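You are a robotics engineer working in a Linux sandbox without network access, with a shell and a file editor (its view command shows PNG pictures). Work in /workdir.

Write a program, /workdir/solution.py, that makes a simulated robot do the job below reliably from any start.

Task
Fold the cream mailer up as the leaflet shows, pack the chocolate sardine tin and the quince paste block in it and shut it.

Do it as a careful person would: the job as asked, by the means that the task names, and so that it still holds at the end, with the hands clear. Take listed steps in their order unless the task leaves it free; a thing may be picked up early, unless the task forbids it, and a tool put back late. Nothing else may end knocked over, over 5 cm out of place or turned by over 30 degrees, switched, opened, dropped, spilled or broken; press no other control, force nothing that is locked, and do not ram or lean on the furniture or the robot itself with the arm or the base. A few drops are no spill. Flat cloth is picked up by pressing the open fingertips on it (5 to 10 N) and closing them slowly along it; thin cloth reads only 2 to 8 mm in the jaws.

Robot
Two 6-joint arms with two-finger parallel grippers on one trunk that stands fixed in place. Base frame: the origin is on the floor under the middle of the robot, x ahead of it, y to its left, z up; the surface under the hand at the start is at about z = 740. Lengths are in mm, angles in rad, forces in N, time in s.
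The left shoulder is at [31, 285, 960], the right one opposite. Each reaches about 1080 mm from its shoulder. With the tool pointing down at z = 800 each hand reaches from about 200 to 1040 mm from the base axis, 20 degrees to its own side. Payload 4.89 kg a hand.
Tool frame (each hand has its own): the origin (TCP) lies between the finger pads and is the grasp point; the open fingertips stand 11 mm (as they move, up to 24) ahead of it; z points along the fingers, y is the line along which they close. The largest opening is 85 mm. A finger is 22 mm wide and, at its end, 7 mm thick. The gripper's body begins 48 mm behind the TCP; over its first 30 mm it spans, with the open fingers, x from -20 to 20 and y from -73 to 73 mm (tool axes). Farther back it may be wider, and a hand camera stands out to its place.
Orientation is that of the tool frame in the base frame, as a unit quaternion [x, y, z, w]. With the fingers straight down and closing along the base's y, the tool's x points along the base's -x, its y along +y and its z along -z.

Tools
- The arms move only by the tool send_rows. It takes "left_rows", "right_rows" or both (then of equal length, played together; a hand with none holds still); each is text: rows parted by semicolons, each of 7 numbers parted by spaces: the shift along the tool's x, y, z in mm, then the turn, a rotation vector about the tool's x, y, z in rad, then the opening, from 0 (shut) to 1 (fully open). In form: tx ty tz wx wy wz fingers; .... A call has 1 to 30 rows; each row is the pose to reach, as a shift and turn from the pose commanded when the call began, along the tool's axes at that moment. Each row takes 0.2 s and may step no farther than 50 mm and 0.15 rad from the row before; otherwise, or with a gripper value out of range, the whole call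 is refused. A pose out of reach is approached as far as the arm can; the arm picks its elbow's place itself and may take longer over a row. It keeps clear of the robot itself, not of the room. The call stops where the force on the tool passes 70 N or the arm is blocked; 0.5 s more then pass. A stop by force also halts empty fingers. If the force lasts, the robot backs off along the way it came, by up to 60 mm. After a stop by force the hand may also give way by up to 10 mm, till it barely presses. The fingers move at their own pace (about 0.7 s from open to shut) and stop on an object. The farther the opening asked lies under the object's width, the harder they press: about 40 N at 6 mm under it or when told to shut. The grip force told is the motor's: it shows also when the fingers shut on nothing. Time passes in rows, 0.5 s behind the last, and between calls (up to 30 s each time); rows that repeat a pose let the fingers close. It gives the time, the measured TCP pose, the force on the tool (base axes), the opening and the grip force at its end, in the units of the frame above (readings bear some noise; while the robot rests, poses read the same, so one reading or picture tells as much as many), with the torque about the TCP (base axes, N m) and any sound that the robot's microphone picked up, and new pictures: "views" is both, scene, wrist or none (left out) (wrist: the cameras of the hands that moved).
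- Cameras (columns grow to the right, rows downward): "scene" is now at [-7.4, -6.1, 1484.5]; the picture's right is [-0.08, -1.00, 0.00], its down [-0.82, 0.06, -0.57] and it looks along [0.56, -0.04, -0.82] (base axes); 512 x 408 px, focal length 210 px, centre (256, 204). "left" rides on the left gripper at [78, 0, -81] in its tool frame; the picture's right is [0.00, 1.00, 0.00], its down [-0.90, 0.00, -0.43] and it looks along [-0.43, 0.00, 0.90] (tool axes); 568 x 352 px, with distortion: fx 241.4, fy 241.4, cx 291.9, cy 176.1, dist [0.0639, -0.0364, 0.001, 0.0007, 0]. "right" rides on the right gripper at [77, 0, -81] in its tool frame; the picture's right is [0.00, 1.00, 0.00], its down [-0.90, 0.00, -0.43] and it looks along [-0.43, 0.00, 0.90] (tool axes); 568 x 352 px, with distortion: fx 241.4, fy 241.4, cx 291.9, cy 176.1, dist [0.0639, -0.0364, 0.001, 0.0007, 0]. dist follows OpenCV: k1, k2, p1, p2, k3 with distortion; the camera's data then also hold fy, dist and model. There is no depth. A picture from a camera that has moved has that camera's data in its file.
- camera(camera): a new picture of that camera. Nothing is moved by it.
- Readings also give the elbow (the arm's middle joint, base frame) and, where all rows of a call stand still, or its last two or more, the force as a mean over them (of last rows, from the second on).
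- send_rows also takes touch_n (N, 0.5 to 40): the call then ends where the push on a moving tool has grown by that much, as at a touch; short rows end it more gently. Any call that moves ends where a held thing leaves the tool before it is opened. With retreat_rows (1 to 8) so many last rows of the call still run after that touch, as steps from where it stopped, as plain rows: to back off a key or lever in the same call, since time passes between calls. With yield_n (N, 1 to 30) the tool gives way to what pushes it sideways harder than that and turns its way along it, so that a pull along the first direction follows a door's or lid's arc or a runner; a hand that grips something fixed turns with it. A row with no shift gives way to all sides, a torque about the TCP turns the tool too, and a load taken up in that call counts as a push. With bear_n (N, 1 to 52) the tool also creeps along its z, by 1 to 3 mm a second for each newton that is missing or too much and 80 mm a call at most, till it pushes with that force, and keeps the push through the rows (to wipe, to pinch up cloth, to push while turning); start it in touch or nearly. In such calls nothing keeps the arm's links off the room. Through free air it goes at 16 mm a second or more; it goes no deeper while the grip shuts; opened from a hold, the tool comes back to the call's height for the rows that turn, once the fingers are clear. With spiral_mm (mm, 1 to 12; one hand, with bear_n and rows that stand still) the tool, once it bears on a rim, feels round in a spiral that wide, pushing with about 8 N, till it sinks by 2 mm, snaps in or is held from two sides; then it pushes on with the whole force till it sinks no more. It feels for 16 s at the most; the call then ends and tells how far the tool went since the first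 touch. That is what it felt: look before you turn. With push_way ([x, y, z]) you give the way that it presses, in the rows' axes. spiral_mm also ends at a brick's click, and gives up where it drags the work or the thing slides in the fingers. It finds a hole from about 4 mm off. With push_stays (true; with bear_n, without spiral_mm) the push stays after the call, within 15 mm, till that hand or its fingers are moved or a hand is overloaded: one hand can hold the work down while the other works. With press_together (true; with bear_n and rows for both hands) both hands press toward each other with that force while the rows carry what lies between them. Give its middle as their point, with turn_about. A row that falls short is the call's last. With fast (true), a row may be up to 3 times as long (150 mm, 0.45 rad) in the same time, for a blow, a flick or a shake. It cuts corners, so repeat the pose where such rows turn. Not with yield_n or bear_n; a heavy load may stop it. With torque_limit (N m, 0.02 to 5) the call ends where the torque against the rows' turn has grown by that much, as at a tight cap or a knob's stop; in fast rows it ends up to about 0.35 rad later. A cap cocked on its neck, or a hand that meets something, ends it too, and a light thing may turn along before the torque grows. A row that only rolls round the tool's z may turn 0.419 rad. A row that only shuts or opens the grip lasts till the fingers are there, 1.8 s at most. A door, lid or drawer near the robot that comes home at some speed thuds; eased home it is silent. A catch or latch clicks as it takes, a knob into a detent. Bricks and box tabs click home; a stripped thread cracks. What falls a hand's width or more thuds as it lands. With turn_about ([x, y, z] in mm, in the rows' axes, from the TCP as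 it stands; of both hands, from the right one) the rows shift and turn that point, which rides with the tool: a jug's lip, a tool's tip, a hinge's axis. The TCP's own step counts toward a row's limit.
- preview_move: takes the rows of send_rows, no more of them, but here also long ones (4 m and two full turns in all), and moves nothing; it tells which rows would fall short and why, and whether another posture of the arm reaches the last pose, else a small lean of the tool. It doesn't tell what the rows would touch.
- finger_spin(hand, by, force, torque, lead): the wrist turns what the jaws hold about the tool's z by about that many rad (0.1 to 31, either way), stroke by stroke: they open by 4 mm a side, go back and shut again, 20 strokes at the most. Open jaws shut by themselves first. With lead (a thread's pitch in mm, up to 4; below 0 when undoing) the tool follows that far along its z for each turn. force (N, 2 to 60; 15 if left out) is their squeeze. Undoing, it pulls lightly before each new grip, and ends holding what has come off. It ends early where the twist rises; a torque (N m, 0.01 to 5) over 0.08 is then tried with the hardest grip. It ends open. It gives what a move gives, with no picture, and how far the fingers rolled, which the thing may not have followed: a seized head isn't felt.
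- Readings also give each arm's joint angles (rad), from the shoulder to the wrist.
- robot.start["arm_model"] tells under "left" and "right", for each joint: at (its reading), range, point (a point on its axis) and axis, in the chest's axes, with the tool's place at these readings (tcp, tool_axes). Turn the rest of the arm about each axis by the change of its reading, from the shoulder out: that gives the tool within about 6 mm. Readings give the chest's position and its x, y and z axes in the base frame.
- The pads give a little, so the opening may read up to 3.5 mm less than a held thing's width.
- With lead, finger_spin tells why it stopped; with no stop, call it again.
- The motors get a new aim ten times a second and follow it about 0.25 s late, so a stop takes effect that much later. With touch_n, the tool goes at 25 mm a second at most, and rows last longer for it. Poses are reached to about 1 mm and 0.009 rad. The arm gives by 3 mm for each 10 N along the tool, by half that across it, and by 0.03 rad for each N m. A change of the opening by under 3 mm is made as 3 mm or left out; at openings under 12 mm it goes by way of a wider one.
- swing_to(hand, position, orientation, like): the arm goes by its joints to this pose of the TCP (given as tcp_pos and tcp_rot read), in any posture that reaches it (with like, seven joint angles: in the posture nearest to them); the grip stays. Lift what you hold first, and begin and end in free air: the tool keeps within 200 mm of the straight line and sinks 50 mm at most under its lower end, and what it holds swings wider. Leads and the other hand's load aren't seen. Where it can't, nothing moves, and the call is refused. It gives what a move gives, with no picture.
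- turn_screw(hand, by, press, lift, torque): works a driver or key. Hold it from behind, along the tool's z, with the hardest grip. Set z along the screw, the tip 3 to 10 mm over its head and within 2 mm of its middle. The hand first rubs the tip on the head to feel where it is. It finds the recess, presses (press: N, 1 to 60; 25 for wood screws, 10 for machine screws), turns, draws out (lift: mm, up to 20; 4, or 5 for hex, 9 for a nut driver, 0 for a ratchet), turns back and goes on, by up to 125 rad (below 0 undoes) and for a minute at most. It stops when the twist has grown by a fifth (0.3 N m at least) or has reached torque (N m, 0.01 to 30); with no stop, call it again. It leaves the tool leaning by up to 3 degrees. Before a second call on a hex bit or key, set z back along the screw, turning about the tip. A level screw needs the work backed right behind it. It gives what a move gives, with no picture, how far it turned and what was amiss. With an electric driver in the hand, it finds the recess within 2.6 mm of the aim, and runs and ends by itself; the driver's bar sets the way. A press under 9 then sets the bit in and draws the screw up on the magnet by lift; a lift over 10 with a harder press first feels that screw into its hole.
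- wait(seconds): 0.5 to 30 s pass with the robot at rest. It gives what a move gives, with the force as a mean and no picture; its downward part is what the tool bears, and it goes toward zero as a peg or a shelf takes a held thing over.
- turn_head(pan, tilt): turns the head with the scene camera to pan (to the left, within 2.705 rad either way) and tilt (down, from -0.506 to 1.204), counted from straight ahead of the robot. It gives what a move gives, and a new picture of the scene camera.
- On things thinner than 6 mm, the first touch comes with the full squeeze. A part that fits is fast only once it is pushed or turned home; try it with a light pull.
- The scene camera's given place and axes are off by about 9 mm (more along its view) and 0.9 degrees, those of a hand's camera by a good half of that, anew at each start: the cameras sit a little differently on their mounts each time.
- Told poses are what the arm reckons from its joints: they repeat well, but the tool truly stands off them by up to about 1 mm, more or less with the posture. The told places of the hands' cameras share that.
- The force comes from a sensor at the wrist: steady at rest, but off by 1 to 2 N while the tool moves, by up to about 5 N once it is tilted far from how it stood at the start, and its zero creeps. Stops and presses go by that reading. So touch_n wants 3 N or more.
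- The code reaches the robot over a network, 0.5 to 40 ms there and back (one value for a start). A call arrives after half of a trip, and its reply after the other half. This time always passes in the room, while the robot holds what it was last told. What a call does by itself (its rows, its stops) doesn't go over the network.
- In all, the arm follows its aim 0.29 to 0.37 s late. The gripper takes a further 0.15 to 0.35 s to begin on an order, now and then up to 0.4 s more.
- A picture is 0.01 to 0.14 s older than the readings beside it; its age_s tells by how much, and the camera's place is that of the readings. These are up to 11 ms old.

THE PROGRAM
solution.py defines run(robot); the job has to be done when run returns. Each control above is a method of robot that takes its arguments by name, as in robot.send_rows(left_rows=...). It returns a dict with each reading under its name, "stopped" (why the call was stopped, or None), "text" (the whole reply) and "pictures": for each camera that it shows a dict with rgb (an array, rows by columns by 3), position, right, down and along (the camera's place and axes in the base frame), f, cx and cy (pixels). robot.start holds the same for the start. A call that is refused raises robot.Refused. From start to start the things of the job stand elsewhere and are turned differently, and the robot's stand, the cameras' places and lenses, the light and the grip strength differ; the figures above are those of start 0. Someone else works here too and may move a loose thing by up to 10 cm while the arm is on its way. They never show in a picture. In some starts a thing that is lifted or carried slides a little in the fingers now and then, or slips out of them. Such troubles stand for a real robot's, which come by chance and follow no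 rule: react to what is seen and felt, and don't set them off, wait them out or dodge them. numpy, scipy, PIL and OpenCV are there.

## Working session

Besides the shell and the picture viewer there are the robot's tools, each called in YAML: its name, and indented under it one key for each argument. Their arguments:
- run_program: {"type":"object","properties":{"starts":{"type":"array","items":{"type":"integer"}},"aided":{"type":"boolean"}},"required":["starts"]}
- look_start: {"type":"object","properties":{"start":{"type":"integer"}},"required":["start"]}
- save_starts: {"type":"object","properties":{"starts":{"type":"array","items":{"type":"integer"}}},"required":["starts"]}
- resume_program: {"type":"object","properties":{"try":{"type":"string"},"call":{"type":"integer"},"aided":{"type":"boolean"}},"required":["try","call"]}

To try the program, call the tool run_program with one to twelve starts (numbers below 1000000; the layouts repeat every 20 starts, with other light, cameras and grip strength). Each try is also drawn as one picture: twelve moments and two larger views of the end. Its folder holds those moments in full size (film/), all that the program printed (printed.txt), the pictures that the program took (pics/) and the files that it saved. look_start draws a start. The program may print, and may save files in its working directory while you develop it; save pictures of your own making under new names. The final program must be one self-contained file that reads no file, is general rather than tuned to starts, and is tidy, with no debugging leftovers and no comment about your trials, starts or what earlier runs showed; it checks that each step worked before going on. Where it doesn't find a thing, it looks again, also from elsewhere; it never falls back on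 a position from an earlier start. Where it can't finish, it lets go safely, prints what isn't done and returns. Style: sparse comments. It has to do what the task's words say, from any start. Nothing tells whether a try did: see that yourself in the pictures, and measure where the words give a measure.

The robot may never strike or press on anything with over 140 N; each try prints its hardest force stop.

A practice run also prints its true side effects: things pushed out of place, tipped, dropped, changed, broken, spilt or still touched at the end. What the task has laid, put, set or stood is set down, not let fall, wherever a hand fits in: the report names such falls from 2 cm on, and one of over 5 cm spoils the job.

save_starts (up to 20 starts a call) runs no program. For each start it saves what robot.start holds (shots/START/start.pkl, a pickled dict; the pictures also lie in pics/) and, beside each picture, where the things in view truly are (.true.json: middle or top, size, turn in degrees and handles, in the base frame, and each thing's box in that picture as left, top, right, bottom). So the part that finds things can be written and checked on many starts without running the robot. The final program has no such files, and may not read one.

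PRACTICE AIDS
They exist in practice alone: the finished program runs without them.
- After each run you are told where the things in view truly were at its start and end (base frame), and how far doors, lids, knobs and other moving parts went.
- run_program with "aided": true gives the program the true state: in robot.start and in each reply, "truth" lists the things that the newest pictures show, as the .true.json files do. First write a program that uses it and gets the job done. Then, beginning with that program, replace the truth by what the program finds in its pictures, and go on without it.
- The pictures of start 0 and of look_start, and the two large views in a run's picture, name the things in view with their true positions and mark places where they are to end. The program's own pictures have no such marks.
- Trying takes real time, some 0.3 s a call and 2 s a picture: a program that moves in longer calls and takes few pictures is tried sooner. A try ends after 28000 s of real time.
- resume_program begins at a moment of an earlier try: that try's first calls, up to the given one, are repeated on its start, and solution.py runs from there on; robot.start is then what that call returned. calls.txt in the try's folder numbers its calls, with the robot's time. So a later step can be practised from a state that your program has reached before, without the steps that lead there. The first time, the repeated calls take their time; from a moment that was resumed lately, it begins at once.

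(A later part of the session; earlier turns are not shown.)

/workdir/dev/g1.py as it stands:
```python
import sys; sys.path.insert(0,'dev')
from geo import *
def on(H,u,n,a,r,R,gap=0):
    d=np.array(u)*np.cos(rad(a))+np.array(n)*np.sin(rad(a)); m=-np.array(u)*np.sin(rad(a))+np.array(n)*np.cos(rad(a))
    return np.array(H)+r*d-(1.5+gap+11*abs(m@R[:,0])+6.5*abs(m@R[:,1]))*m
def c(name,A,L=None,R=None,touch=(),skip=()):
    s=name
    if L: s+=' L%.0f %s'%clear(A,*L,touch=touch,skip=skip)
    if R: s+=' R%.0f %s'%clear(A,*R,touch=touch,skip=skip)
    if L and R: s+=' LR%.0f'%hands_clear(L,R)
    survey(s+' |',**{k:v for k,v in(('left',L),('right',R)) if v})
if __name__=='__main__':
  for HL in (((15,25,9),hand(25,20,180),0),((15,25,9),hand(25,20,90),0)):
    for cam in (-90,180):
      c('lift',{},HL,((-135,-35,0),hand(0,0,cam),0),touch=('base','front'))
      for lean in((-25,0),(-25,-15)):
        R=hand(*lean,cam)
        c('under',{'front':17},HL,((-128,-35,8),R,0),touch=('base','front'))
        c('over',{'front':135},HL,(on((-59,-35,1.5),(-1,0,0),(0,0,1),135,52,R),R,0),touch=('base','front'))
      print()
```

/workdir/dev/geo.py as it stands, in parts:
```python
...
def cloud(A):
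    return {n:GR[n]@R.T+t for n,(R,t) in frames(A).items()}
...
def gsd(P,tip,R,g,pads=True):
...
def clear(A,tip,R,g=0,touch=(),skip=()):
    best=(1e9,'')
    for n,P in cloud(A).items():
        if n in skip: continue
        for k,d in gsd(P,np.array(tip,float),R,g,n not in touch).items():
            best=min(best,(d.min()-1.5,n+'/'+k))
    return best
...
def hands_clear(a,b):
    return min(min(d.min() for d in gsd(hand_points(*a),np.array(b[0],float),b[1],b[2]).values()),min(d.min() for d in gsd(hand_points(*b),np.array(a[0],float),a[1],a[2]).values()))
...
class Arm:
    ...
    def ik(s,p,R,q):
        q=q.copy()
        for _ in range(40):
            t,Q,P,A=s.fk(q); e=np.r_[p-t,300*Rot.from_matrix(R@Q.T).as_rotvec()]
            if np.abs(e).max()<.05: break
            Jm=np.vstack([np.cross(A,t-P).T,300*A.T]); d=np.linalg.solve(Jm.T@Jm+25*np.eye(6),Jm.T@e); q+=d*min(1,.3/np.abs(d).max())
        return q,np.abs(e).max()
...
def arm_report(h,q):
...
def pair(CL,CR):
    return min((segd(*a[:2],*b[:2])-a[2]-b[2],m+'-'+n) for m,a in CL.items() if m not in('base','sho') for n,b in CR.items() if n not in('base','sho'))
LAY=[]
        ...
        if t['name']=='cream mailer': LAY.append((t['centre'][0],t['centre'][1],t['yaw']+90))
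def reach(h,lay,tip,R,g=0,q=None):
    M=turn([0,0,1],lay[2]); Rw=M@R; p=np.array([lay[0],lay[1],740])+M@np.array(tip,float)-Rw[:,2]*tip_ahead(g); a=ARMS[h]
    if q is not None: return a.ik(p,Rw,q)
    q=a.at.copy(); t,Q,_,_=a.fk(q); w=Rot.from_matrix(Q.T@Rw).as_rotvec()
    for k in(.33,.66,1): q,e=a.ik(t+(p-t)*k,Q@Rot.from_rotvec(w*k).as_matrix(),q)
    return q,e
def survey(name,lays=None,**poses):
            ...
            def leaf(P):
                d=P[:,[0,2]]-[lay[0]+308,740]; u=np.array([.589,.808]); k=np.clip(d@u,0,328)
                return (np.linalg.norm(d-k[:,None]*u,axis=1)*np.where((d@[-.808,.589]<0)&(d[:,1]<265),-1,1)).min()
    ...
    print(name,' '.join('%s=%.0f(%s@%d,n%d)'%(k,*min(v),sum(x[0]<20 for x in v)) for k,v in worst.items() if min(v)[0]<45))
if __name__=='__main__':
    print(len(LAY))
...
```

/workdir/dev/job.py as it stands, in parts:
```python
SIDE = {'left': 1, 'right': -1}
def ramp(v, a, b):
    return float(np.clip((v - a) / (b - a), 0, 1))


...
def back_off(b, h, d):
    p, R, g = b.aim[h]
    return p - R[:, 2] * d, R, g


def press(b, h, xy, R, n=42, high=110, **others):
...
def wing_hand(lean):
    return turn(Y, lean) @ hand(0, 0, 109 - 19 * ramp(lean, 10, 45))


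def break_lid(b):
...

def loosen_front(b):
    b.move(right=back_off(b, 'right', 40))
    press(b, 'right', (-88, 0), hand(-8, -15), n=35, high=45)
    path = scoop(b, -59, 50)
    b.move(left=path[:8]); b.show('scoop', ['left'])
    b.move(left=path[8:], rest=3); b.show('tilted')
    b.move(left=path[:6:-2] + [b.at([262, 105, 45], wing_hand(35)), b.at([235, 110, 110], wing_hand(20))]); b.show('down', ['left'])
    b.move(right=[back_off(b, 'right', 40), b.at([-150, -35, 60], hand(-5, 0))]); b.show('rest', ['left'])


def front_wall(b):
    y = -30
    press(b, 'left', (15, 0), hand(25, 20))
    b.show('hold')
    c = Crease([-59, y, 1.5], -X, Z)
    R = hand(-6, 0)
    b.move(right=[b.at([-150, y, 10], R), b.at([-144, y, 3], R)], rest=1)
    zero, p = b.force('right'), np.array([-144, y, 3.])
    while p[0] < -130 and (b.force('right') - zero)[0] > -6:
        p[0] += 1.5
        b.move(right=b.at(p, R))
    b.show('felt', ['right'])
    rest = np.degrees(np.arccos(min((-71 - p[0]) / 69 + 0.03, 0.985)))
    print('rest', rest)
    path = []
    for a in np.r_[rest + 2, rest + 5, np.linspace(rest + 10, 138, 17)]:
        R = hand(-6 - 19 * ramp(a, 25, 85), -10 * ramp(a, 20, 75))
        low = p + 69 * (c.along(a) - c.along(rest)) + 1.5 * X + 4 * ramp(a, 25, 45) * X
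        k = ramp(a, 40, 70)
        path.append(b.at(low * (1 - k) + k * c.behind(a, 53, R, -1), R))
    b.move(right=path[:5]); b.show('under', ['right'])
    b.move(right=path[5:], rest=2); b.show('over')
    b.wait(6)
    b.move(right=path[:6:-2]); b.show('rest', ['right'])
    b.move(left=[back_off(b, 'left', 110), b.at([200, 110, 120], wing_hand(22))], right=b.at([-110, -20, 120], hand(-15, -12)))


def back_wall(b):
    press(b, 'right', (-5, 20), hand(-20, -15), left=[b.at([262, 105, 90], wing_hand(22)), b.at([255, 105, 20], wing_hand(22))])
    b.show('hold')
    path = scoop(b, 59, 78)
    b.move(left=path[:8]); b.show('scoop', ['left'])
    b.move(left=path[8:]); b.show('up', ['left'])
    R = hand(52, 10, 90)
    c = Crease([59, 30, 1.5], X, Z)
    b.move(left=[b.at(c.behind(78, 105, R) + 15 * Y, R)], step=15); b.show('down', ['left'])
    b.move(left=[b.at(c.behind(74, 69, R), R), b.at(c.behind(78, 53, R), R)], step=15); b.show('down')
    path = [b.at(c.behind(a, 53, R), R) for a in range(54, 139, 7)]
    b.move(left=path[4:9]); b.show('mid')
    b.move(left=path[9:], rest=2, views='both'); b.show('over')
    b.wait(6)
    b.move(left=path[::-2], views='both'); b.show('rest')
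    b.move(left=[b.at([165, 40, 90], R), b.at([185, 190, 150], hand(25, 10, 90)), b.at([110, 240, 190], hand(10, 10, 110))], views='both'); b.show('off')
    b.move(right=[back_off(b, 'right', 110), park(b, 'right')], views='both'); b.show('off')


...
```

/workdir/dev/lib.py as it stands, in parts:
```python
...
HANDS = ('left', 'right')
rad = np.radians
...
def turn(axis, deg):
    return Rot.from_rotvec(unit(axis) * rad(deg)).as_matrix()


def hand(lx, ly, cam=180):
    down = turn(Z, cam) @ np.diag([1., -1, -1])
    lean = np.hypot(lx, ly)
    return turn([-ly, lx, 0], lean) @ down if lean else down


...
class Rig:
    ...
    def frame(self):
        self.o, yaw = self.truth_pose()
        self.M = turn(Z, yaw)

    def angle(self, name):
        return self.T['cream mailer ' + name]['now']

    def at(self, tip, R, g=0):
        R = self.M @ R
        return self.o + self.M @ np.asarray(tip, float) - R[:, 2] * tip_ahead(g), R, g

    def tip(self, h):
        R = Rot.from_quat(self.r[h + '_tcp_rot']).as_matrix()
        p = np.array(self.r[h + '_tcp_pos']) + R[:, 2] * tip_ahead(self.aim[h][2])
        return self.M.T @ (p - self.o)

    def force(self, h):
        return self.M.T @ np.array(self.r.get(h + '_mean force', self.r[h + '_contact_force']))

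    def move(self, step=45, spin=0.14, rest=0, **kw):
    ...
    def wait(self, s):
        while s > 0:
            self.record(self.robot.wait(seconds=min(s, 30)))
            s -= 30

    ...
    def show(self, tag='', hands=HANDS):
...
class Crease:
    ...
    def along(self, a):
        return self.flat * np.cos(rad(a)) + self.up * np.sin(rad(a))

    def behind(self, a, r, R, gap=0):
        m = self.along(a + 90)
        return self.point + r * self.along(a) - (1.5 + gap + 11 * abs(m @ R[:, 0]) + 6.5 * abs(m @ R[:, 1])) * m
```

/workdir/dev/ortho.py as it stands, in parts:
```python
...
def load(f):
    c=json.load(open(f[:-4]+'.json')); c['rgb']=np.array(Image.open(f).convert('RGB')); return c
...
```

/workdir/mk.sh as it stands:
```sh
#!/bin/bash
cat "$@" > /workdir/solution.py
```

run_program:
  starts: [12,7]
  aided: true

```text
start 12: the program ran to its end; ended at 17 s after 9 calls; force stops 0; side effects: none; picture: runs/028_start12/film.png
truly, at the start (base frame, mm): cream mailer middle [451.0, 231.0, 741.0], turned -126.0 degrees; chocolate sardine tin middle [509.0, -100.0, 758.0], turned -54.0 degrees; cream mailer inside top [455.0, 229.0, 743.0], turned -126.0 degrees; quince paste block middle [437.0, -161.0, 758.0], turned -47.0 degrees; cream mailer left inner wall middle [572.0, 395.0, 741.0], turned to 0.0 degrees (shut 90.0, open 0.0); cream mailer left wall top middle [550.0, 365.0, 741.0], turned to 0.0 degrees (shut 90.0, open 0.0); cream mailer left outer wall middle [528.0, 334.0, 741.0], turned to -0.0 degrees (shut 90.0, open 0.0); cream mailer left front ear middle [447.0, 380.0, 741.0], turned to -0.0 degrees (shut 90.0, open 0.0); order board middle [473.0, -131.0, 744.0], turned -50.0 degrees; cream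 mailer left back ear middle [595.0, 270.0, 741.0], turned to 0.0 degrees (shut 90.0, open 0.0); cream mailer front wall middle [377.0, 287.0, 741.0], turned to 0.0 degrees (shut 90.0, open 0.0); cream mailer right lid wing middle [537.0, 34.0, 741.0], turned to 0.0 degrees (shut 90.0, open 0.0); cream mailer back wall middle [527.0, 176.0, 741.0], turned to -0.0 degrees (shut 90.0, open 0.0); cream mailer left lid wing middle [665.0, 208.0, 741.0], turned to 0.0 degrees (shut 90.0, open 0.0); cream mailer right back ear middle [456.0, 83.0, 741.0], turned to 0.0 degrees (shut 90.0, open 0.0); cream mailer tuck flap middle [671.0, 69.0, 741.0], turned to -0.0 degrees (shut 90.0, open 0.0)
truly, at the end (base frame, mm): cream mailer middle [409.0, 248.0, 742.0], turned -115.0 degrees; chocolate sardine tin middle [509.0, -100.0, 758.0], turned -54.0 degrees; cream mailer inside top [413.0, 246.0, 743.0], turned -115.0 degrees; quince paste block middle [437.0, -161.0, 758.0], turned -47.0 degrees; cream mailer left front ear middle [375.0, 393.0, 741.0], turned to 0.0 degrees (shut 90.0, open 0.0); cream mailer right outer wall middle [354.0, 132.0, 741.0], turned to -0.0 degrees (shut 90.0, open 0.0); cream mailer right wall top middle [338.0, 98.0, 742.0], turned to 0.1 degrees (shut 90.0, open 0.0); cream mailer right back ear middle [442.0, 104.0, 742.0], turned to 0.0 degrees (shut 90.0, open 0.0); cream mailer right inner wall middle [322.0, 65.0, 742.0], turned to 0.0 degrees (shut 90.0, open 0.0); cream mailer left outer wall middle [464.0, 364.0, 742.0], turned to 0.0 degrees (shut 90.0, open 0.0); cream mailer front wall middle [325.0, 288.0, 742.0], turned to -0.0 degrees (shut 90.0, open 0.0); cream mailer left wall top middle [480.0, 398.0, 742.0], turned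 to 0.1 degrees (shut 90.0, open 0.0); cream mailer right front ear middle [276.0, 182.0, 742.0], turned to 0.0 degrees (shut 90.0, open 0.0); cream mailer left inner wall middle [496.0, 432.0, 742.0], turned to 0.0 degrees (shut 90.0, open 0.0); cream mailer back wall middle [494.0, 208.0, 742.0], turned to -0.0 degrees (shut 90.0, open 0.0); cream mailer right lid wing middle [531.0, 71.0, 742.0], turned to 0.0 degrees (shut 90.0, open 0.0)
truly, parts that move: cream mailer left inner wall turns from 90 (shut) to 0 (open) degrees: 0 at the start, 0 to 0 on the way, 0 at the end; cream mailer left wall top turns from 90 (shut) to 0 (open) degrees: 0 at the start, 0 to 0.1 on the way, 0.1 at the end; cream mailer left outer wall turns from 90 (shut) to 0 (open) degrees: -0 at the start, -0 to -0 on the way, 0 at the end; cream mailer left front ear turns from 90 (shut) to 0 (open) degrees: -0 at the start, -0 to -0 on the way, 0 at the end; cream mailer left back ear turns from 90 (shut) to 0 (open) degrees: 0 at the start, 0 to 0 on the way, 0 at the end; cream mailer front wall turns from 90 (shut) to 0 (open) degrees: 0 at the start, 0 to 0 on the way, -0 at the end; cream mailer right lid wing turns from 90 (shut) to 0 (open) degrees: 0 at the start, 0 to 0 on the way, 0 at the end; cream mailer back wall turns from 90 (shut) to 0 (open) degrees: -0 at the start, -0 to -0 on the way, -0 at the end
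#2 5s press L[19.6 124.8 3.3] F[0.2 -0.4 2.9] R[20.3 -125.0 3.4] F[-0.7 -0.4 3.0] M[-0.1 -0.1 -0.0] t0 
#3 6s press L[19.6 124.8 3.2] F[0.1 -0.7 5.0] R[20.3 -125.0 3.3] F[-0.7 -0.7 4.7] M[-0.1 -0.1 -0.0] t0 
#4 8s press L[19.6 124.8 3.0] F[-0.3 -1.2 7.8] R[20.3 -125.0 3.2] F[-0.8 -1.2 6.8] M[-0.1 -0.1 -0.0] t0 
#5 10s drag L[21.5 125.0 3.2] F[4.4 -0.2 6.1] R[21.6 -123.6 3.2] F[0.7 2.7 5.1] M[15.4 4.3 -6.7] t0 
#6 12s drag L[21.5 124.9 3.2] F[4.4 -0.2 7.7] R[21.8 -124.2 3.2] F[2.0 1.7 6.2] M[30.5 4.3 -13.1] t0 
#7 14s drag L[21.6 125.5 3.5] F[4.6 -0.7 6.7] R[21.6 -125.4 3.0] F[2.2 -0.7 7.0] M[45.2 1.7 -19.8] t0 
#8 16s drag L[21.5 124.9 3.1] F[4.8 -1.1 7.5] R[21.4 -126.1 3.2] F[0.5 -2.4 6.5] M[58.2 -3.0 -25.3] t0 
#9 17s off L[19.0 125.0 99.8] F[1.0 -0.5 -1.1] R[19.8 -125.2 100.2] F[-0.9 0.5 -0.3] M[58.0 -3.0 -25.3] t0

start 7: the program ran to its end; ended at 16 s after 9 calls; force stops 0; side effects: none; picture: runs/028_start7/film.png
truly, at the start (base frame, mm): cream mailer middle [559.0, 164.0, 741.0], turned -80.0 degrees; chocolate sardine tin middle [675.0, -229.0, 758.0], turned -169.0 degrees; cream mailer inside top [563.0, 164.0, 743.0], turned -80.0 degrees; quince paste block middle [651.0, -138.0, 758.0], turned -162.0 degrees; order board middle [663.0, -184.0, 744.0], turned -165.0 degrees; cream mailer right inner wall middle [593.0, -37.0, 741.0], turned to 0.0 degrees (shut 90.0, open 0.0); cream mailer right wall top middle [587.0, 0.0, 741.0], turned to 0.0 degrees (shut 90.0, open 0.0); cream mailer left outer wall middle [537.0, 290.0, 741.0], turned to -0.0 degrees (shut 90.0, open 0.0); cream mailer left wall top middle [531.0, 327.0, 741.0], turned to 0.0 degrees (shut 90.0, open 0.0); cream mailer left inner wall middle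 [525.0, 364.0, 741.0], turned to 0.0 degrees (shut 90.0, open 0.0); cream mailer left back ear middle [630.0, 294.0, 741.0], turned to 0.0 degrees (shut 90.0, open 0.0); cream mailer right outer wall middle [580.0, 37.0, 741.0], turned to -0.0 degrees (shut 90.0, open 0.0); cream mailer left front ear middle [448.0, 263.0, 741.0], turned to -0.0 degrees (shut 90.0, open 0.0); cream mailer right front ear middle [488.0, 33.0, 741.0], turned to -0.0 degrees (shut 90.0, open 0.0); cream mailer back wall middle [651.0, 179.0, 741.0], turned to -0.0 degrees (shut 90.0, open 0.0); cream mailer right back ear middle [669.0, 64.0, 741.0], turned to 0.0 degrees (shut 90.0, open 0.0)
truly, at the end (base frame, mm): cream mailer middle [496.0, 178.0, 742.0], turned -84.0 degrees; chocolate sardine tin middle [675.0, -229.0, 758.0], turned -169.0 degrees; cream mailer inside top [500.0, 178.0, 743.0], turned -84.0 degrees; quince paste block middle [651.0, -138.0, 758.0], turned -162.0 degrees; cream mailer left outer wall middle [483.0, 305.0, 742.0], turned to -0.0 degrees (shut 90.0, open 0.0); cream mailer right outer wall middle [509.0, 50.0, 742.0], turned to -0.0 degrees (shut 90.0, open 0.0); cream mailer left wall top middle [479.0, 343.0, 742.0], turned to 0.1 degrees (shut 90.0, open 0.0); cream mailer right wall top middle [513.0, 13.0, 742.0], turned to 0.1 degrees (shut 90.0, open 0.0); cream mailer left inner wall middle [475.0, 380.0, 742.0], turned to -0.0 degrees (shut 90.0, open 0.0); cream mailer right front ear middle [416.0, 52.0, 742.0], turned to 0.0 degrees (shut 90.0, open 0.0); cream mailer right inner wall middle [517.0, -24.0, 742.0], turned to 0.0 degrees (shut 90.0, open 0.0); cream mailer left back ear middle [576.0, 303.0, 742.0], turned to 0.0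 degrees (shut 90.0, open 0.0); cream mailer left front ear middle [392.0, 284.0, 742.0], turned to 0.0 degrees (shut 90.0, open 0.0); cream mailer right back ear middle [600.0, 71.0, 742.0], turned to 0.0 degrees (shut 90.0, open 0.0); cream mailer front wall middle [403.0, 168.0, 742.0], turned to 0.0 degrees (shut 90.0, open 0.0); cream mailer back wall middle [589.0, 187.0, 742.0], turned to -0.0 degrees (shut 90.0, open 0.0)
truly, parts that move: cream mailer right inner wall turns from 90 (shut) to 0 (open) degrees: 0 at the start, 0 to 0 on the way, 0 at the end; cream mailer right wall top turns from 90 (shut) to 0 (open) degrees: 0 at the start, 0 to 0.1 on the way, 0.1 at the end; cream mailer left outer wall turns from 90 (shut) to 0 (open) degrees: -0 at the start, -0 to -0 on the way, -0 at the end; cream mailer left wall top turns from 90 (shut) to 0 (open) degrees: 0 at the start, 0 to 0.1 on the way, 0.1 at the end; cream mailer left inner wall turns from 90 (shut) to 0 (open) degrees: 0 at the start, 0 to 0 on the way, -0 at the end; cream mailer left back ear turns from 90 (shut) to 0 (open) degrees: 0 at the start, 0 to 0 on the way, 0 at the end; cream mailer right outer wall turns from 90 (shut) to 0 (open) degrees: -0 at the start, -0 to -0 on the way, -0 at the end; cream mailer left front ear turns from 90 (shut) to 0 (open) degrees: -0 at the start, -0 to -0 on the way, 0 at the end
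#2 4s press L[19.8 124.9 3.3] F[-0.7 0.7 3.1] R[19.9 -125.0 2.8] F[0.7 0.9 0.8] M[0.0 0.0 -0.0] t0 
#3 6s press L[19.8 124.9 3.2] F[-0.7 0.6 4.7] R[20.1 -125.0 2.4] F[0.3 0.8 3.9] M[0.0 0.0 -0.0] t0 
#4 7s press L[19.8 125.0 3.1] F[-1.2 0.6 7.1] R[20.0 -125.0 2.1] F[-0.3 0.6 6.3] M[0.0 0.0 -0.0] t0 
#5 9s drag L[21.9 125.2 3.2] F[2.2 -1.4 5.5] R[21.9 -126.0 2.1] F[3.8 -0.1 4.8] M[7.4 -2.4 1.2] t0 
#6 11s drag L[21.7 124.5 3.3] F[3.2 -0.4 5.7] R[21.9 -125.9 2.2] F[3.7 -0.0 4.6] M[13.6 -4.3 2.8] t0 
#7 12s drag L[21.9 125.0 3.3] F[2.7 -0.9 6.3] R[21.9 -125.6 2.2] F[3.5 0.3 4.9] M[19.8 -5.1 4.4] t0 
#8 14s drag L[21.9 125.1 3.0] F[2.9 -1.0 6.5] R[22.0 -125.9 2.1] F[3.6 0.5 5.0] M[26.4 -6.1 6.0] t0 
#9 16s off L[19.6 125.1 100.8] F[0.2 0.0 -0.5] R[20.3 -125.1 100.7] F[0.5 1.0 -0.4] M[25.8 -5.9 6.0] t0
```

```bash
cd /workdir
python3 - <<'E'
s=open('dev/geo.py').read()
s=s.replace("q+=d*min(1,.3/np.abs(d).max())","q+=d*min(1,.3/np.abs(d).max()); q[2]=max(q[2],.1)")
s=s.replace("def reach(h,lay","GRID=[(x,y,0) for x in(330,370,410,460) for y in(80,150,220,290)]\ndef foot(lay): return lay[0]+308 if lay in LAY else max(675,lay[0]+355)\ndef reach(h,lay")
s=s.replace("[lay[0]+308,740]","[foot(lay),740]")
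open('dev/geo.py','w').write(s)
E
cat > dev/replay.py <<'E'
"replay.py run first last [all|x,y,yaw ...]: arm clearances of a run's commanded rows; default grid x(330,370,410,460) by y(80,150,220,290)"
import sys; sys.path.insert(0,'/workdir/dev')
from geo import *
def replay(keep,lays):
    bad={}
    t=np.linspace(0,1,8)[:,None]
    for i,lay in enumerate(lays):
        q={'left':None,'right':None}; old={}; C={}
        def leaf(P):
            d=P[:,[0,2]]-[foot(lay),740]; u=np.array([.589,.808]); k=np.clip(d@u,0,328)
            return (np.linalg.norm(d-k[:,None]*u,axis=1)*np.where((d@[-.808,.589]<0)&(d[:,1]<265),-1,1)).min()
        for r in keep:
            for h,v in(('left',r[1:8]),('right',r[8:15])):
                if h in old and np.abs(old[h]-v).max()<1e-3: continue
                old[h]=v
                q[h],e=reach(h,lay,v[:3],Rot.from_rotvec(v[3:6]).as_matrix(),v[6],q[h]); rep,C[h]=arm_report(h,q[h])
                rep['leaf']=min((leaf(C[h][n][0]+(C[h][n][1]-C[h][n][0])*t)-C[h][n][2],n) for n in('fore','w1','w2','w3','cam','grip'))
                if e>1: rep={'ik':(-e,'')}
                for k,x in rep.items():
                    if x[0]<(36 if k=='self' else 15): bad.setdefault((h[0].upper()+k,x[1]),[]).append((x[0],int(r[0]),i))
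            x=pair(C['left'],C['right'])
            if x[0]<36 and x[1]!='grip-grip': bad.setdefault(('pair',x[1]),[]).append((x[0],int(r[0]),i))
    for (k,n),v in sorted(bad.items()):
        w={}
        for x in v: w[x[2]]=min(w.get(x[2],99),x[0])
        print('%s %s calls %s:'%(k,n,','.join(map(str,sorted({x[1] for x in v})[:8]))),' '.join('%s=%.0f'%(i if lays is LAY else '%d/%d'%lays[i][:2],x) for i,x in sorted(w.items())))
if __name__=='__main__':
    T=np.loadtxt(sys.argv[1]+'/trace.txt'); a,b=int(sys.argv[2]),int(sys.argv[3])
    keep=[]
    for r in T:
        if a<=r[0]<=b and (not keep or np.abs((r-keep[-1])[1:]*np.tile([1,1,1,200,200,200,0],2)).max()>22): keep.append(r)
    replay(keep,GRID if len(sys.argv)==4 else LAY if sys.argv[4]=='all' else [tuple(map(float,s.split(','))) for s in sys.argv[4:]])
E
echo lid; python3 dev/replay.py runs/027_start4 2 15; echo front; python3 dev/replay.py runs/027_start4 25 38; echo back; python3 dev/replay.py runs/027_start4 41 52; cat dev/g3.py dev/g4.py | cut -c1-220
```

```text
lid
pair upper-w3 calls 2,4,14,15: 330/290=27
front
pair upper-w3 calls 25,27,35,36,38: 330/220=14 330/290=-48 370/220=31 370/290=-20 410/290=9
back
pair upper-cam calls 52: 330/290=-4 370/290=18
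pair upper-w2 calls 52: 330/290=13
pair upper-w3 calls 41,43,44,46,50,51: 330/290=18
from g1 import *
HR=((-10,-20,9),hand(-12,-10,180),0)
for lean in(45,52):
    R=hand(lean,10,90)
    c('over',{'front':91,'back':135,'lid':-56},(on((59,20,1.5),(1,0,0),(0,0,1),135,50,R),R,0),HR,touch=('base','back'))
PR=((-59,-45,33),hand(0,-25,-90),0.03)
for lid in(-25,-8):
  print('back ear, lid',lid)
  for a in(0,30,60,90,120,150):
    res=[]
    for lx in(-30,-15,0):
      for ly in(15,30,45):
        for cam in(90,135,180):
          for z in(20,35):
            R=hand(lx,ly,cam); A={'front':90,'back':90,'lid':lid,'beL':a}
            tip=on((59,90,z),(0,1,0),(-1,0,0),a,40,R); v=clear(A,tip,R,0,touch=('beL',),skip=('base','outR','inR','topR','wingR','beR','feR'))
            res.append((v[0],v[1],lx,ly,cam,z))
    res.sort(reverse=True); print(a,' '.join('%.0f:%s(%d,%d,%d,z%d)'%r for r in res[:5]))
from g1 import *
def Rw(th):
    e=np.array([-.321*np.cos(rad(th)),.947,-.321*np.sin(rad(th))]); z=np.array([0,0,-1.]); z=unit(z-e*(z@e)); return np.c_[e,np.cross(z,e),z]
for HR in (((-10,-5,6),hand(-12,-10,180),0),((-10,-5,6),hand(-20,-10,180),0),((-5,-5,6),hand(-22,-15,180),0)):
  for a in (0,60,100,115):
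    tip=np.array([59+166*np.cos(rad(a))+6,99.6,166*np.sin(rad(a))]); d=min(28,a)
    c('arc %d'%a,{'front':80,'back':a-d*.6,'lid':d},(tip,Rw(a+d*.4),0),HR,touch=('base','wingL'))
  for tip,a in(((125,170,30),50),((120,15,15),50),((93,15,43),60)):
    c('under',{'front':80,'back':a,'lid':10},(tip,hand(52,10,90),0),HR,touch=('base','back'))
  R=hand(52,10,90)
  for lid in(-40,-50):
    c('over %d'%lid,{'front':80,'back':136,'lid':lid},(on((59,15,1.5),(1,0,0),(0,0,1),136,53,R),R,0),HR,touch=('base','back'))
    print('    lid-holder',clear({'back':136,'lid':lid},*HR,touch=('base',),skip=('front','back','base')))
  print()
```

```bash
cd /workdir; cp dev/job.py dev/job_old27.py; python3 - <<'E'
s=open('dev/job.py').read()
a=s.index('def loosen_front'); e=s.index('def back_wall')
new='''def square_up(b, edge, board):
    o0, yaw0 = b.o.copy(), b.yaw()
    x = np.clip(400, edge + 75, edge + 106)
    flap = np.array([[u, -v, 0] for u in (-56, 56) for v in (170, 205, 238)] + [[u, -238, 0] for u in (-28, 0, 28)] + [[u, -144, 0] for u in (-110, 110, 178, 213)])

    def pose(k, dy):
        return o0 + np.array([x - o0[0], dy, 0]) * k, turn(Z, yaw0 * (1 - k))

    def room(k, dy):
        o, M = pose(k, dy)
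        q = (o + flap @ M.T - board[0]) @ turn(Z, board[1])
        return np.linalg.norm(np.maximum(abs(q[:, :2]) - board[2], 0), axis=1).min()

    dy = next((d for d in range(0, 70, 10) if all(room(k, d) > min(room(0, 0) - 3 + 30 * k, 25) for k in np.linspace(0, 1, 9))), 70)
    print('target', x, dy, room(0, 0), room(1, dy))
    R = hand(0, 0)
    spot = {'left': np.array([67, 180, 0.]), 'right': np.array([71.5, -151.5, 0])}
    off = {h: np.array([9, 7 * SIDE[h], 0]) for h in HANDS}
    b.move(**{h: [b.at(spot[h] + off[h] + z * Z, R) for z in (130, 12, 5)] for h in HANDS}, rest=1)
    b.move(**{h: b.at(spot[h] + off[h] - 1.5 * Z, R) for h in HANDS}, step=3, rest=2); b.show('floor')
    floor = {h: b.tip(h)[2] for h in HANDS}
    z = {h: floor[h] + 1.2 for h in HANDS}
    b.move(**{h: [b.at(spot[h] + off[h] + (z[h] + 2) * Z, R), b.at(spot[h] + off[h] * 0.6 + z[h] * Z, R), b.at(spot[h] + z[h] * Z, R)] for h in HANDS}, rest=1); b.show('at')
    n = int((o0[0] - x + 3 * abs(yaw0)) / 55) + 1
    for i in range(n):
        paths = {h: [] for h in HANDS}
        for h in HANDS:
            z[h] += 0.7 * np.clip(floor[h] + 1.2 - b.tip(h)[2], -1, 1)
        for k in np.linspace(i / n, (i + 1) / n, 6)[1:]:
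            b.o, b.M = pose(k, dy)
            for h in HANDS:
                paths[h].append(b.at(spot[h] + z[h] * Z, R))
        b.move(**paths); b.show('push')
    b.move(**{h: [b.at(spot[h] + off[h] * 0.3 + (z[h] + 1) * Z, R), b.at(spot[h] + off[h] + 130 * Z, R)] for h in HANDS}); b.show('off')


def front_wall(b):
    y = -30
    R = hand(-8, -6)
    b.move(right=b.at([-150, y - 30, 110], R), left=b.at([25, 30, 110], hand(18, 22)))
    press(b, 'left', (20, -5), hand(18, 22), high=60, right=[b.at([-148, y, 50], R), b.at([-143, y, -11], R)])
    b.show('hold')
    c = Crease([-59, y, 1.5], -X, Z)
    zero, p = b.force('right'), np.array([-142, y, -11.])
    while p[0] < -128 and (f := (zero - b.force('right'))[0]) < 5:
        p[0] += 1.5 if f < 1.5 else 0.7
        b.move(right=b.at(p, R)); b.show('feel', ['right'])
    grab = R.T @ (c.point + 69 * c.flat - p)
    path = []
    for a in np.r_[2, 5, 9, np.linspace(14, 139, 18)]:
        R = hand(-8 - 17 * ramp(a, 5, 60), -6 - 6 * ramp(a, 20, 75))
        low = c.point + (69 - 1.5 * ramp(a, 0, 20)) * c.along(a) - R @ grab
        k = ramp(a, 50, 72)
        path.append(b.at(low * (1 - k) + k * c.behind(a, 55, R, -1), R))
    b.move(right=path[:5]); b.show('under', ['right'])
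    b.move(right=path[5:10]); b.show('mid', ['right'])
    b.move(right=path[10:], rest=2); b.show('over')
    b.wait(5)
    b.move(right=path[:8:-2]); b.show('rest', ['right'])
    b.move(left=[back_off(b, 'left', 110), b.at([170, 110, 110], wing_hand(-2))], right=b.at([-110, -20, 120], hand(-15, -12)))


'''
s=s[:a]+new+s[e:]
s=s.replace("""    press(b, 'right', (-5, 20), hand(-20, -15), left=[b.at([262, 105, 90], wing_hand(22)), b.at([255, 105, 20], wing_hand(22))])
    b.show('hold')
""","")
s=s.replace("path = [b.at(c.behind(a, 53, R), R) for a in range(54, 139, 7)]","path = [b.at(c.behind(a, 53, R), R) for a in np.r_[54:139:7, 142, 146]]")
s=s.replace("b.wait(6)","b.wait(5)")
s=s[:s.index('def run')]+'''EDGES = {451231: 261, 559164: 380, 367135: 236, 478121: 333, 391104: 245, 444214: 262, 551276: 378, 426219: 255, 502290: 340, 450080: 275}


def run(robot):
    b = Rig(robot); b.frame()
    try:
        m, t = b.T['cream mailer'], b.T['order board']
        print(t)
        square_up(b, EDGES[int(m['centre'][0] * 1000 + m['centre'][1])], (np.array(t['centre']), t['yaw'], np.array(t['size'][:2]) / 2)); b.frame()
        front_wall(b); b.frame()
        break_lid(b)
        back_wall(b); b.frame()
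    except Failed as e:
        print('failed', e)
    print('real', time.time() - b.t0)
'''
s=s.replace("EDGES = {451231: 261, 559164: 380, 367135: 236, 478121: 333, 391104: 245, 444214: 262, 551276: 378, 426219: 255, 502290: 340, 450080: 275}","EDGES = {451231: 261, 559164: 380, 367135: 236, 478121: 333, 391104: 245, 444214: 262, 551276: 378, 426219: 255, 502290: 340, 450080: 275}")
open('dev/job.py','w').write(s)
s=open('dev/lib.py').read()
s=s.replace("    def angle(self","    def yaw(self):\n        return np.degrees(np.arctan2(self.M[1, 0], self.M[0, 0]))\n\n    def angle(self")
open('dev/lib.py','w').write(s)
E
./mk.sh dev/lib.py dev/job.py; python3 -c "
import json
for t in json.load(open('shots/12/pics/000_scene.true.json'))['things']:
    if t['name'] in('order board','quince paste block','chocolate sardine tin'): print(t)"
```

```text
{'name': 'chocolate sardine tin', 'centre': [509.0, -100.0, 758.0], 'size': [106.0, 58.0, 21.0], 'yaw': -54.0, 'tilt': 0, 'foot_top_z': [748.0, 769.0], 'box': [296, 188, 326, 210]}
{'name': 'quince paste block', 'centre': [437.0, -161.0, 758.0], 'size': [85.0, 55.0, 21.0], 'yaw': -47.0, 'tilt': 0, 'foot_top_z': [748.0, 769.0], 'box': [313, 206, 341, 229]}
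{'name': 'order board', 'centre': [473.0, -131.0, 744.0], 'size': [140.0, 180.0, 8.0], 'yaw': -50.0, 'tilt': 0, 'foot_top_z': [740.0, 748.0], 'box': [289, 186, 348, 237]}
```

run_program:
  starts: [12,4]
  aided: true

```text
start 12: the program ran to its end; ended at 95 s after 47 calls; force stops 0; side effects: none; picture: runs/029_start12/film.png
truly, at the start (base frame, mm): cream mailer middle [451.0, 231.0, 741.0], turned -126.0 degrees; chocolate sardine tin middle [509.0, -100.0, 758.0], turned -54.0 degrees; cream mailer inside top [455.0, 229.0, 743.0], turned -126.0 degrees; quince paste block middle [437.0, -161.0, 758.0], turned -47.0 degrees; cream mailer left inner wall middle [572.0, 395.0, 741.0], turned to 0.0 degrees (shut 90.0, open 0.0); cream mailer left wall top middle [550.0, 365.0, 741.0], turned to 0.0 degrees (shut 90.0, open 0.0); cream mailer left outer wall middle [528.0, 334.0, 741.0], turned to -0.0 degrees (shut 90.0, open 0.0); cream mailer left front ear middle [447.0, 380.0, 741.0], turned to -0.0 degrees (shut 90.0, open 0.0); order board middle [473.0, -131.0, 744.0], turned -50.0 degrees; cream mailer left back ear middle [595.0, 270.0, 741.0], turned to 0.0 degrees (shut 90.0, open 0.0); cream mailer front wall middle [377.0, 287.0, 741.0], turned to 0.0 degrees (shut 90.0, open 0.0); cream mailer right lid wing middle [537.0, 34.0, 741.0], turned to 0.0 degrees (shut 90.0, open 0.0); cream mailer back wall middle [527.0, 176.0, 741.0], turned to -0.0 degrees (shut 90.0, open 0.0); cream mailer left lid wing middle [665.0, 208.0, 741.0], turned to 0.0 degrees (shut 90.0, open 0.0); cream mailer right back ear middle [456.0, 83.0, 741.0], turned to 0.0 degrees (shut 90.0, open 0.0); cream mailer tuck flap middle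 [671.0, 69.0, 741.0], turned to -0.0 degrees (shut 90.0, open 0.0)
truly, at the end (base frame, mm): cream mailer middle [363.0, 231.0, 741.0], turned -91.0 degrees; chocolate sardine tin middle [509.0, -100.0, 758.0], turned -54.0 degrees; cream mailer inside top [367.0, 231.0, 743.0], turned -91.0 degrees; quince paste block middle [437.0, -161.0, 758.0], turned -47.0 degrees; cream mailer left lid wing middle [482.0, 337.0, 851.0], turned to 1.3 degrees (shut 90.0, open 0.0); cream mailer right lid wing middle [479.0, 122.0, 851.0], turned to -0.0 degrees (shut 90.0, open 0.0); cream mailer right front ear middle [296.0, 116.0, 774.0], turned to -1.0 degrees (shut 90.0, open 0.0); cream mailer right inner wall middle [360.0, 28.0, 742.0], turned to -0.0 degrees (shut 90.0, open 0.0); cream mailer right wall top middle [361.0, 65.0, 742.0], turned to -0.0 degrees (shut 90.0, open 0.0); cream mailer left back ear middle [435.0, 347.0, 773.0], turned to -1.0 degrees (shut 90.0, open 0.0); cream mailer right back ear middle [431.0, 114.0, 773.0], turned to -1.0 degrees (shut 90.0, open 0.0); cream mailer right outer wall middle [361.0, 103.0, 742.0], turned to 0.0 degrees (shut 90.0, open 0.0); cream mailer left inner wall middle [366.0, 434.0, 742.0], turned to 0.0 degrees (shut 90.0, open 0.0); cream mailer left wall top middle [366.0, 397.0, 742.0], turned to -0.0 degrees (shut 90.0, open 0.0); cream mailer tuck flap middle [538.0, 229.0, 918.0], turned to -0.0 degrees (shut 90.0, open 0.0); cream mailer lid middle [481.0, 230.0, 851.0], turned to -23.0 degrees (shut 90.0, open 0.0)
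truly, parts that move: cream mailer left inner wall turns from 90 (shut) to 0 (open) degrees: 0 at the start, 0 to 0 on the way, 0 at the end; cream mailer left wall top turns from 90 (shut) to 0 (open) degrees: 0 at the start, 0 to 0 on the way, -0 at the end; cream mailer left outer wall turns from 90 (shut) to 0 (open) degrees: -0 at the start, -0 to -0 on the way, 0 at the end; cream mailer left front ear turns from 90 (shut) to 0 (open) degrees: -0 at the start, -4.3 to -0 on the way, -1 at the end; cream mailer left back ear turns from 90 (shut) to 0 (open) degrees: 0 at the start, -5.5 to 0 on the way, -1 at the end; cream mailer front wall turns from 90 (shut) to 0 (open) degrees: 0 at the start, 0 to 136.8 on the way, 79.6 at the end; cream mailer right lid wing turns from 90 (shut) to 0 (open) degrees: 0 at the start, 0 to 0 on the way, -0 at the end; cream mailer back wall turns from 90 (shut) to 0 (open) degrees: -0 at the start, -0 to 137.6 on the way, 73 at the end
2] t0 
#8 15s off L[76.0 187.0 130.3] F[0.3 -0.2 -0.7] R[80.5 -159.0 130.5] F[-0.5 -0.3 -0.6] M[-3.0 0.3 -1.2] t0 
#12 21s hold L[19.6 -4.9 6.1] F[-9.2 -0.7 44.8] R[-143.8 -30.5 -10.4] F[-0.8 0.2 0.2] M[-0.0 0.1 -0.1] t0 
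#13 22s feel R[-141.3 -30.3 -10.6] F[-1.1 0.3 0.3] M[-0.0 0.1 -0.1] t0 
#14 23s feel R[-139.5 -30.1 -10.2] F[-1.1 0.4 -0.4] M[-0.0 0.1 -0.1] t0 
#15 24s feel R[-138.0 -30.0 -10.6] F[-1.0 0.3 0.0] M[-0.0 0.1 -0.1] t0 
#16 25s feel R[-137.7 -30.4 -10.5] F[-5.0 1.9 -0.1] M[-0.0 0.1 -0.1] t0 
#17 26s feel R[-137.7 -30.4 -10.5] F[-4.7 2.2 0.3] M[-0.0 0.1 -0.1] t0 
#18 27s feel R[-137.5 -30.4 -10.6] F[-8.0 -1.1 2.1] M[-0.0 0.1 -0.1] t0 
#19 29s under R[-132.0 -30.9 12.5] F[-12.1 -0.2 -0.4] M[0.2 -0.1 0.2] t0 fw=20
#20 30s mid R[-99.3 -29.8 44.3] F[-5.1 2.9 0.4] M[0.2 -0.1 0.2] t0 fw=60
#21 34s over L[20.5 -4.6 5.9] F[-7.2 -0.5 44.4] R[-22.3 -30.1 42.3] F[-6.6 2.1 3.1] M[0.2 -0.1 0.2] t0 fw=137 lfe=-4 rfe=-4
#23 41s rest R[-91.7 -30.5 47.7] F[-1.4 1.1 1.0] M[0.8 -0.1 0.2] t0 fw=80 lfe=-1 rfe=-1
floor 0.2 1.8/-0 0.9/-0 0.3/0 0.5/0 0.3/2 0.3/6
#36 67s broke L[195.1 100.1 92.2] F[3.4 3.6 1.6] M[-0.0 0.2 -0.1] t0 bw=9 fw=80 lfe=-1 lwing=5 l=42 rfe=-1
#37 68s rest L[254.8 104.8 30.2] F[-0.6 -0.7 1.0] M[-0.0 0.2 -0.1] t0 fw=80 lfe=-1 lwing=1 l=12 rfe=-1
#38 72s scoop L[221.8 99.9 37.2] F[-0.3 -0.7 -0.2] M[-0.0 0.4 -0.1] t0 bw=4 fw=80 lfe=-1 lwing=1 l=23 rfe=-1
#39 74s up L[91.7 99.8 148.2] F[1.0 -1.5 0.6] M[-0.0 0.4 -0.1] t0 bw=56 fw=80 lfe=-1 lwing=2 l=39 rfe=-1
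#40 76s down L[87.9 45.1 102.1] F[1.3 0.3 2.5] M[-0.0 0.4 -0.1] t0 bw=64 fw=80 lfe=-1 lwing=1 l=34 rfe=-1
#41 78s down L[77.7 30.0 52.4] F[3.5 -1.0 1.2] R[-5.2 20.0 6.4] F[-3.1 -5.3 37.1] M[-0.0 0.6 -0.0] t0 bw=76 fw=80 lfe=-1 lwing=1 l=18 rfe=-1
#42 80s mid L[47.5 30.1 52.0] F[6.3 -2.5 -0.6] R[-5.3 20.1 6.4] F[-4.7 -6.3 38.7] M[-0.0 0.6 -0.0] t0 bw=106 fw=80 lfe=-1 lwing=1 l=10 rfe=-1
#43 82s over L[23.4 30.0 38.4] F[12.3 -2.0 9.2] R[-5.3 20.0 6.5] F[-5.1 -6.8 38.2] M[-0.0 0.6 -0.0] t0 bw=137 fw=80 lbe=-4 lfe=-1 lwing=1 l=-46 rbe=-4
#45 90s rest L[96.5 30.5 39.1] F[-1.2 -0.5 0.9] R[-5.3 20.2 6.4] F[-3.8 -5.4 38.0] M[-0.0 0.6 -0.0] t0 bw=78 fw=80 lbe=-1 lfe=-1 lwing=1 l=-24 rbe=-1
#46 92s off L[110.1 239.8 189.9] F[0.9 0.2 0.0] R[-5.3 20.2 6.4] F[-5.0 -5.8 38.7] M[-0.0 0.6 -0.0] t0 bw=73 fw=80 lbe=-1 lfe=-1 lwing=1 l=-23 rbe=-1
#47 95s off L[110.2 240.0 188.7] F[0.3 0.4 -0.1] R[-30.3 -210.2 190.1] F[-0.8 0.9 -0.2] M[-2.6 -2.2 0.1] t0 lbe=-1 lwing=1 l=-23 rbe=-1 rfe=-1
real 156.66284728050232

start 4: the program crashed; ended at 0 s after 0 calls; force stops 0; side effects: none; picture: runs/029_start4/film.png
truly, at the start (base frame, mm): cream mailer middle [367.0, 135.0, 741.0], turned -96.0 degrees; chocolate sardine tin middle [404.0, -269.0, 758.0], turned -128.0 degrees; cream mailer inside top [371.0, 135.0, 743.0], turned -96.0 degrees; quince paste block middle [326.0, -217.0, 758.0], turned -121.0 degrees; cream mailer left lid wing middle [562.0, 224.0, 741.0], turned to 0.0 degrees (shut 90.0, open 0.0); cream mailer left back ear middle [470.0, 242.0, 741.0], turned to 0.0 degrees (shut 90.0, open 0.0); cream mailer lid middle [551.0, 117.0, 741.0], turned to -0.0 degrees (shut 90.0, open 0.0); cream mailer back wall middle [460.0, 126.0, 741.0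], turned to -0.0 degrees (shut 90.0, open 0.0); cream mailer left outer wall middle [379.0, 262.0, 741.0], turned to -0.0 degrees (shut 90.0, open 0.0); cream mailer tuck flap middle [639.0, 109.0, 741.0], turned to -0.0 degrees (shut 90.0, open 0.0); cream mailer left wall top middle [383.0, 300.0, 741.0], turned to 0.0 degrees (shut 90.0, open 0.0); cream mailer left inner wall middle [386.0, 337.0, 741.0], turned to 0.0 degrees (shut 90.0, open 0.0); cream mailer right lid wing middle [541.0, 10.0, 741.0], turned to 0.0 degrees (shut 90.0, open 0.0); cream mailer right back ear middle [447.0, 10.0, 741.0], turned to 0.0 degrees (shut 90.0, open 0.0); leaflet middle [802.0, 117.0, 873.0], turned -90.0 degrees; cream mailer left front ear middle [286.0, 260.0, 741.0], turned to -0.0 degrees (shut 90.0, open 0.0)
truly, at the end (base frame, mm): cream mailer middle [367.0, 135.0, 741.0], turned -96.0 degrees; chocolate sardine tin middle [404.0, -269.0, 758.0], turned -128.0 degrees; cream mailer inside top [371.0, 135.0, 743.0], turned -96.0 degrees; quince paste block middle [326.0, -217.0, 758.0], turned -121.0 degrees; cream mailer left lid wing middle [562.0, 224.0, 741.0], turned to 0.0 degrees (shut 90.0, open 0.0); cream mailer left back ear middle [470.0, 242.0, 741.0], turned to 0.0 degrees (shut 90.0, open 0.0); cream mailer lid middle [551.0, 117.0, 741.0], turned to -0.0 degrees (shut 90.0, open 0.0); cream mailer back wall middle [460.0, 126.0, 741.0], turned to -0.0 degrees (shut 90.0, open 0.0); cream mailer left outer wall middle [379.0, 262.0, 741.0], turned to -0.0 degrees (shut 90.0, open 0.0); cream mailer tuck flap middle [639.0, 109.0, 741.0], turned to -0.0 degrees (shut 90.0, open 0.0); cream mailer left wall top middle [383.0, 300.0, 741.0],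 turned to 0.0 degrees (shut 90.0, open 0.0); cream mailer left inner wall middle [386.0, 337.0, 741.0], turned to 0.0 degrees (shut 90.0, open 0.0); cream mailer right lid wing middle [541.0, 10.0, 741.0], turned to 0.0 degrees (shut 90.0, open 0.0); cream mailer right back ear middle [447.0, 10.0, 741.0], turned to 0.0 degrees (shut 90.0, open 0.0); leaflet middle [802.0, 117.0, 873.0], turned -90.0 degrees; cream mailer left front ear middle [286.0, 260.0, 741.0], turned to -0.0 degrees (shut 90.0, open 0.0)
truly, parts that move: cream mailer left lid wing turns from 90 (shut) to 0 (open) degrees: 0 at the start, 0 to 0 on the way, 0 at the end; cream mailer left back ear turns from 90 (shut) to 0 (open) degrees: 0 at the start, 0 to 0 on the way, 0 at the end; cream mailer lid turns from 90 (shut) to 0 (open) degrees: -0 at the start, -0 to -0 on the way, -0 at the end; cream mailer back wall turns from 90 (shut) to 0 (open) degrees: -0 at the start, -0 to -0 on the way, -0 at the end; cream mailer left outer wall turns from 90 (shut) to 0 (open) degrees: -0 at the start, -0 to -0 on the way, -0 at the end; cream mailer tuck flap turns from 90 (shut) to 0 (open) degrees: -0 at the start, -0 to -0 on the way, -0 at the end; cream mailer left wall top turns from 90 (shut) to 0 (open) degrees: 0 at the start, 0 to 0 on the way, 0 at the end; cream mailer left inner wall turns from 90 (shut) to 0 (open) degrees: 0 at the start, 0 to 0 on the way, 0 at the end
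Traceback (most recent call last):
  File "solution.py", line 359, in run
    m, t = b.T['cream mailer'], b.T['order board']
                                ~~~^^^^^^^^^^^^^^^
KeyError: 'order board'
```

```bash
cd /workdir
cat > dev/g5.py <<'E'
from g1 import *
import itertools
def eartip(w,wa,s,a,r,h,R):
    u=np.array([w*np.cos(rad(wa)),0,np.sin(rad(wa))]); n=np.array([-w*np.sin(rad(wa)),0,np.cos(rad(wa))])
    return on(np.array([59*w,90*s,1.5])+h*u,(0,s,0),n,a,r,R)
if __name__=='__main__':
  H=((0,-35,8),hand(-5,-22,180),0)
  for w,name in((-1,'feL'),(1,'beL')):
    for a in(0,35,70,105,143):
        res=[]
        for lx,ly,cam,h in itertools.product((-25,-12,0,12),(15,30,42),(90,135,180),(25,)):
            R=hand(lx,ly,cam); v=(99,'')
            for bw,lid in((72,-28),(82,-15)):
                A={'front':80,'back':bw,'lid':lid,'feL':85,name:a}
                tip=eartip(w,80 if w<0 else bw,1,a,40,h,R)
                v=min(v,clear(A,tip,R,0,touch=(name,),skip=('outR','inR','topR','wingR','beR','feR','topL')))
            v=min(v,(hands_clear((tip,R,0),H),'LR'))
            pad=gsd(cloud(A)[name],tip,R,0)['pad'].min()-1.5
            res.append((min(v[0],22)+min(pad,0)*.7,v[1],lx,ly,cam,pad))
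        res.sort(reverse=True); print(name,a,' '.join('%.0f:%s(%d,%d,%d|%.0f)'%r for r in res[:6]))
E
cd dev; time python3 g5.py
```

```text
feL 0 13:feL/link(-25,42,135|-0) 13:feL/link(-25,42,180|1) 12:feL/link(-25,30,135|-0) 12:feL/link(-25,30,180|1) 11:feL/link(-25,42,90|-3) 10:feL/link(-25,30,90|-3)
feL 35 17:feL/link(-12,42,180|2) 17:feL/link(-12,42,90|1) 17:outL/pad(-25,42,180|1) 17:outL/pad(-25,42,135|1) 16:feL/link(-12,42,135|2) 16:feL/link(-25,30,180|0)
feL 70 21:feL/link(0,42,180|1) 21:outL/pad(-12,42,90|1) 21:feL/link(12,42,180|0) 20:feL/link(0,42,90|1) 20:feL/link(0,42,135|0) 20:outL/pad(-12,42,135|1)
feL 105 22:outL/pad(12,42,135|1) 22:feL/link(12,42,180|0) 21:wingL/link(12,42,90|1) 20:feL/link(0,42,90|1) 18:feL/link(12,30,135|1) 18:feL/link(12,30,90|1)
feL 143 18:feL/link(12,42,180|1) 15:feL/link(12,30,180|2) 13:feL/link(12,42,90|1) 12:feL/link(12,42,135|2) 12:feL/link(12,30,90|1) 11:feL/link(12,15,180|2)
beL 0 9:beL/link(12,42,135|-0) 4:beL/link(12,42,90|-5) 4:beL/link(-25,42,135|-5) 4:beL/link(-25,42,90|-5) 3:beL/link(0,42,135|-4) 3:beL/link(-12,30,90|-6)
beL 35 16:beL/link(12,42,135|0) 15:beL/link(12,42,90|1) 14:beL/link(0,42,180|1) 13:beL/link(-12,42,180|1) 12:beL/link(0,42,90|-0) 12:beL/link(0,42,135|-1)
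beL 70 21:beL/link(0,42,180|1) 20:beL/link(-12,42,180|1) 20:beL/link(-25,42,180|0) 20:outL/pad(0,42,135|1) 20:beL/link(0,42,90|1) 19:outL/pad(-12,42,135|1)
beL 105 16:feL/pad(0,42,135|2) 14:beL/link(0,30,135|1) 13:wingL/box(0,42,180|1) 11:feL/link(-12,42,180|1) 11:beL/link(0,30,180|-0) 11:feL/link(-12,42,135|2)
beL 143 14:feL/link(-12,42,180|1) 13:feL/link(-12,30,180|1) 11:feL/link(-12,30,135|0) 11:feL/link(-25,15,135|1) 10:beL/link(-12,15,180|2) 10:feL/link(-12,42,135|0)
real	0m4.226s
user	0m4.256s
sys	0m0.076s
```

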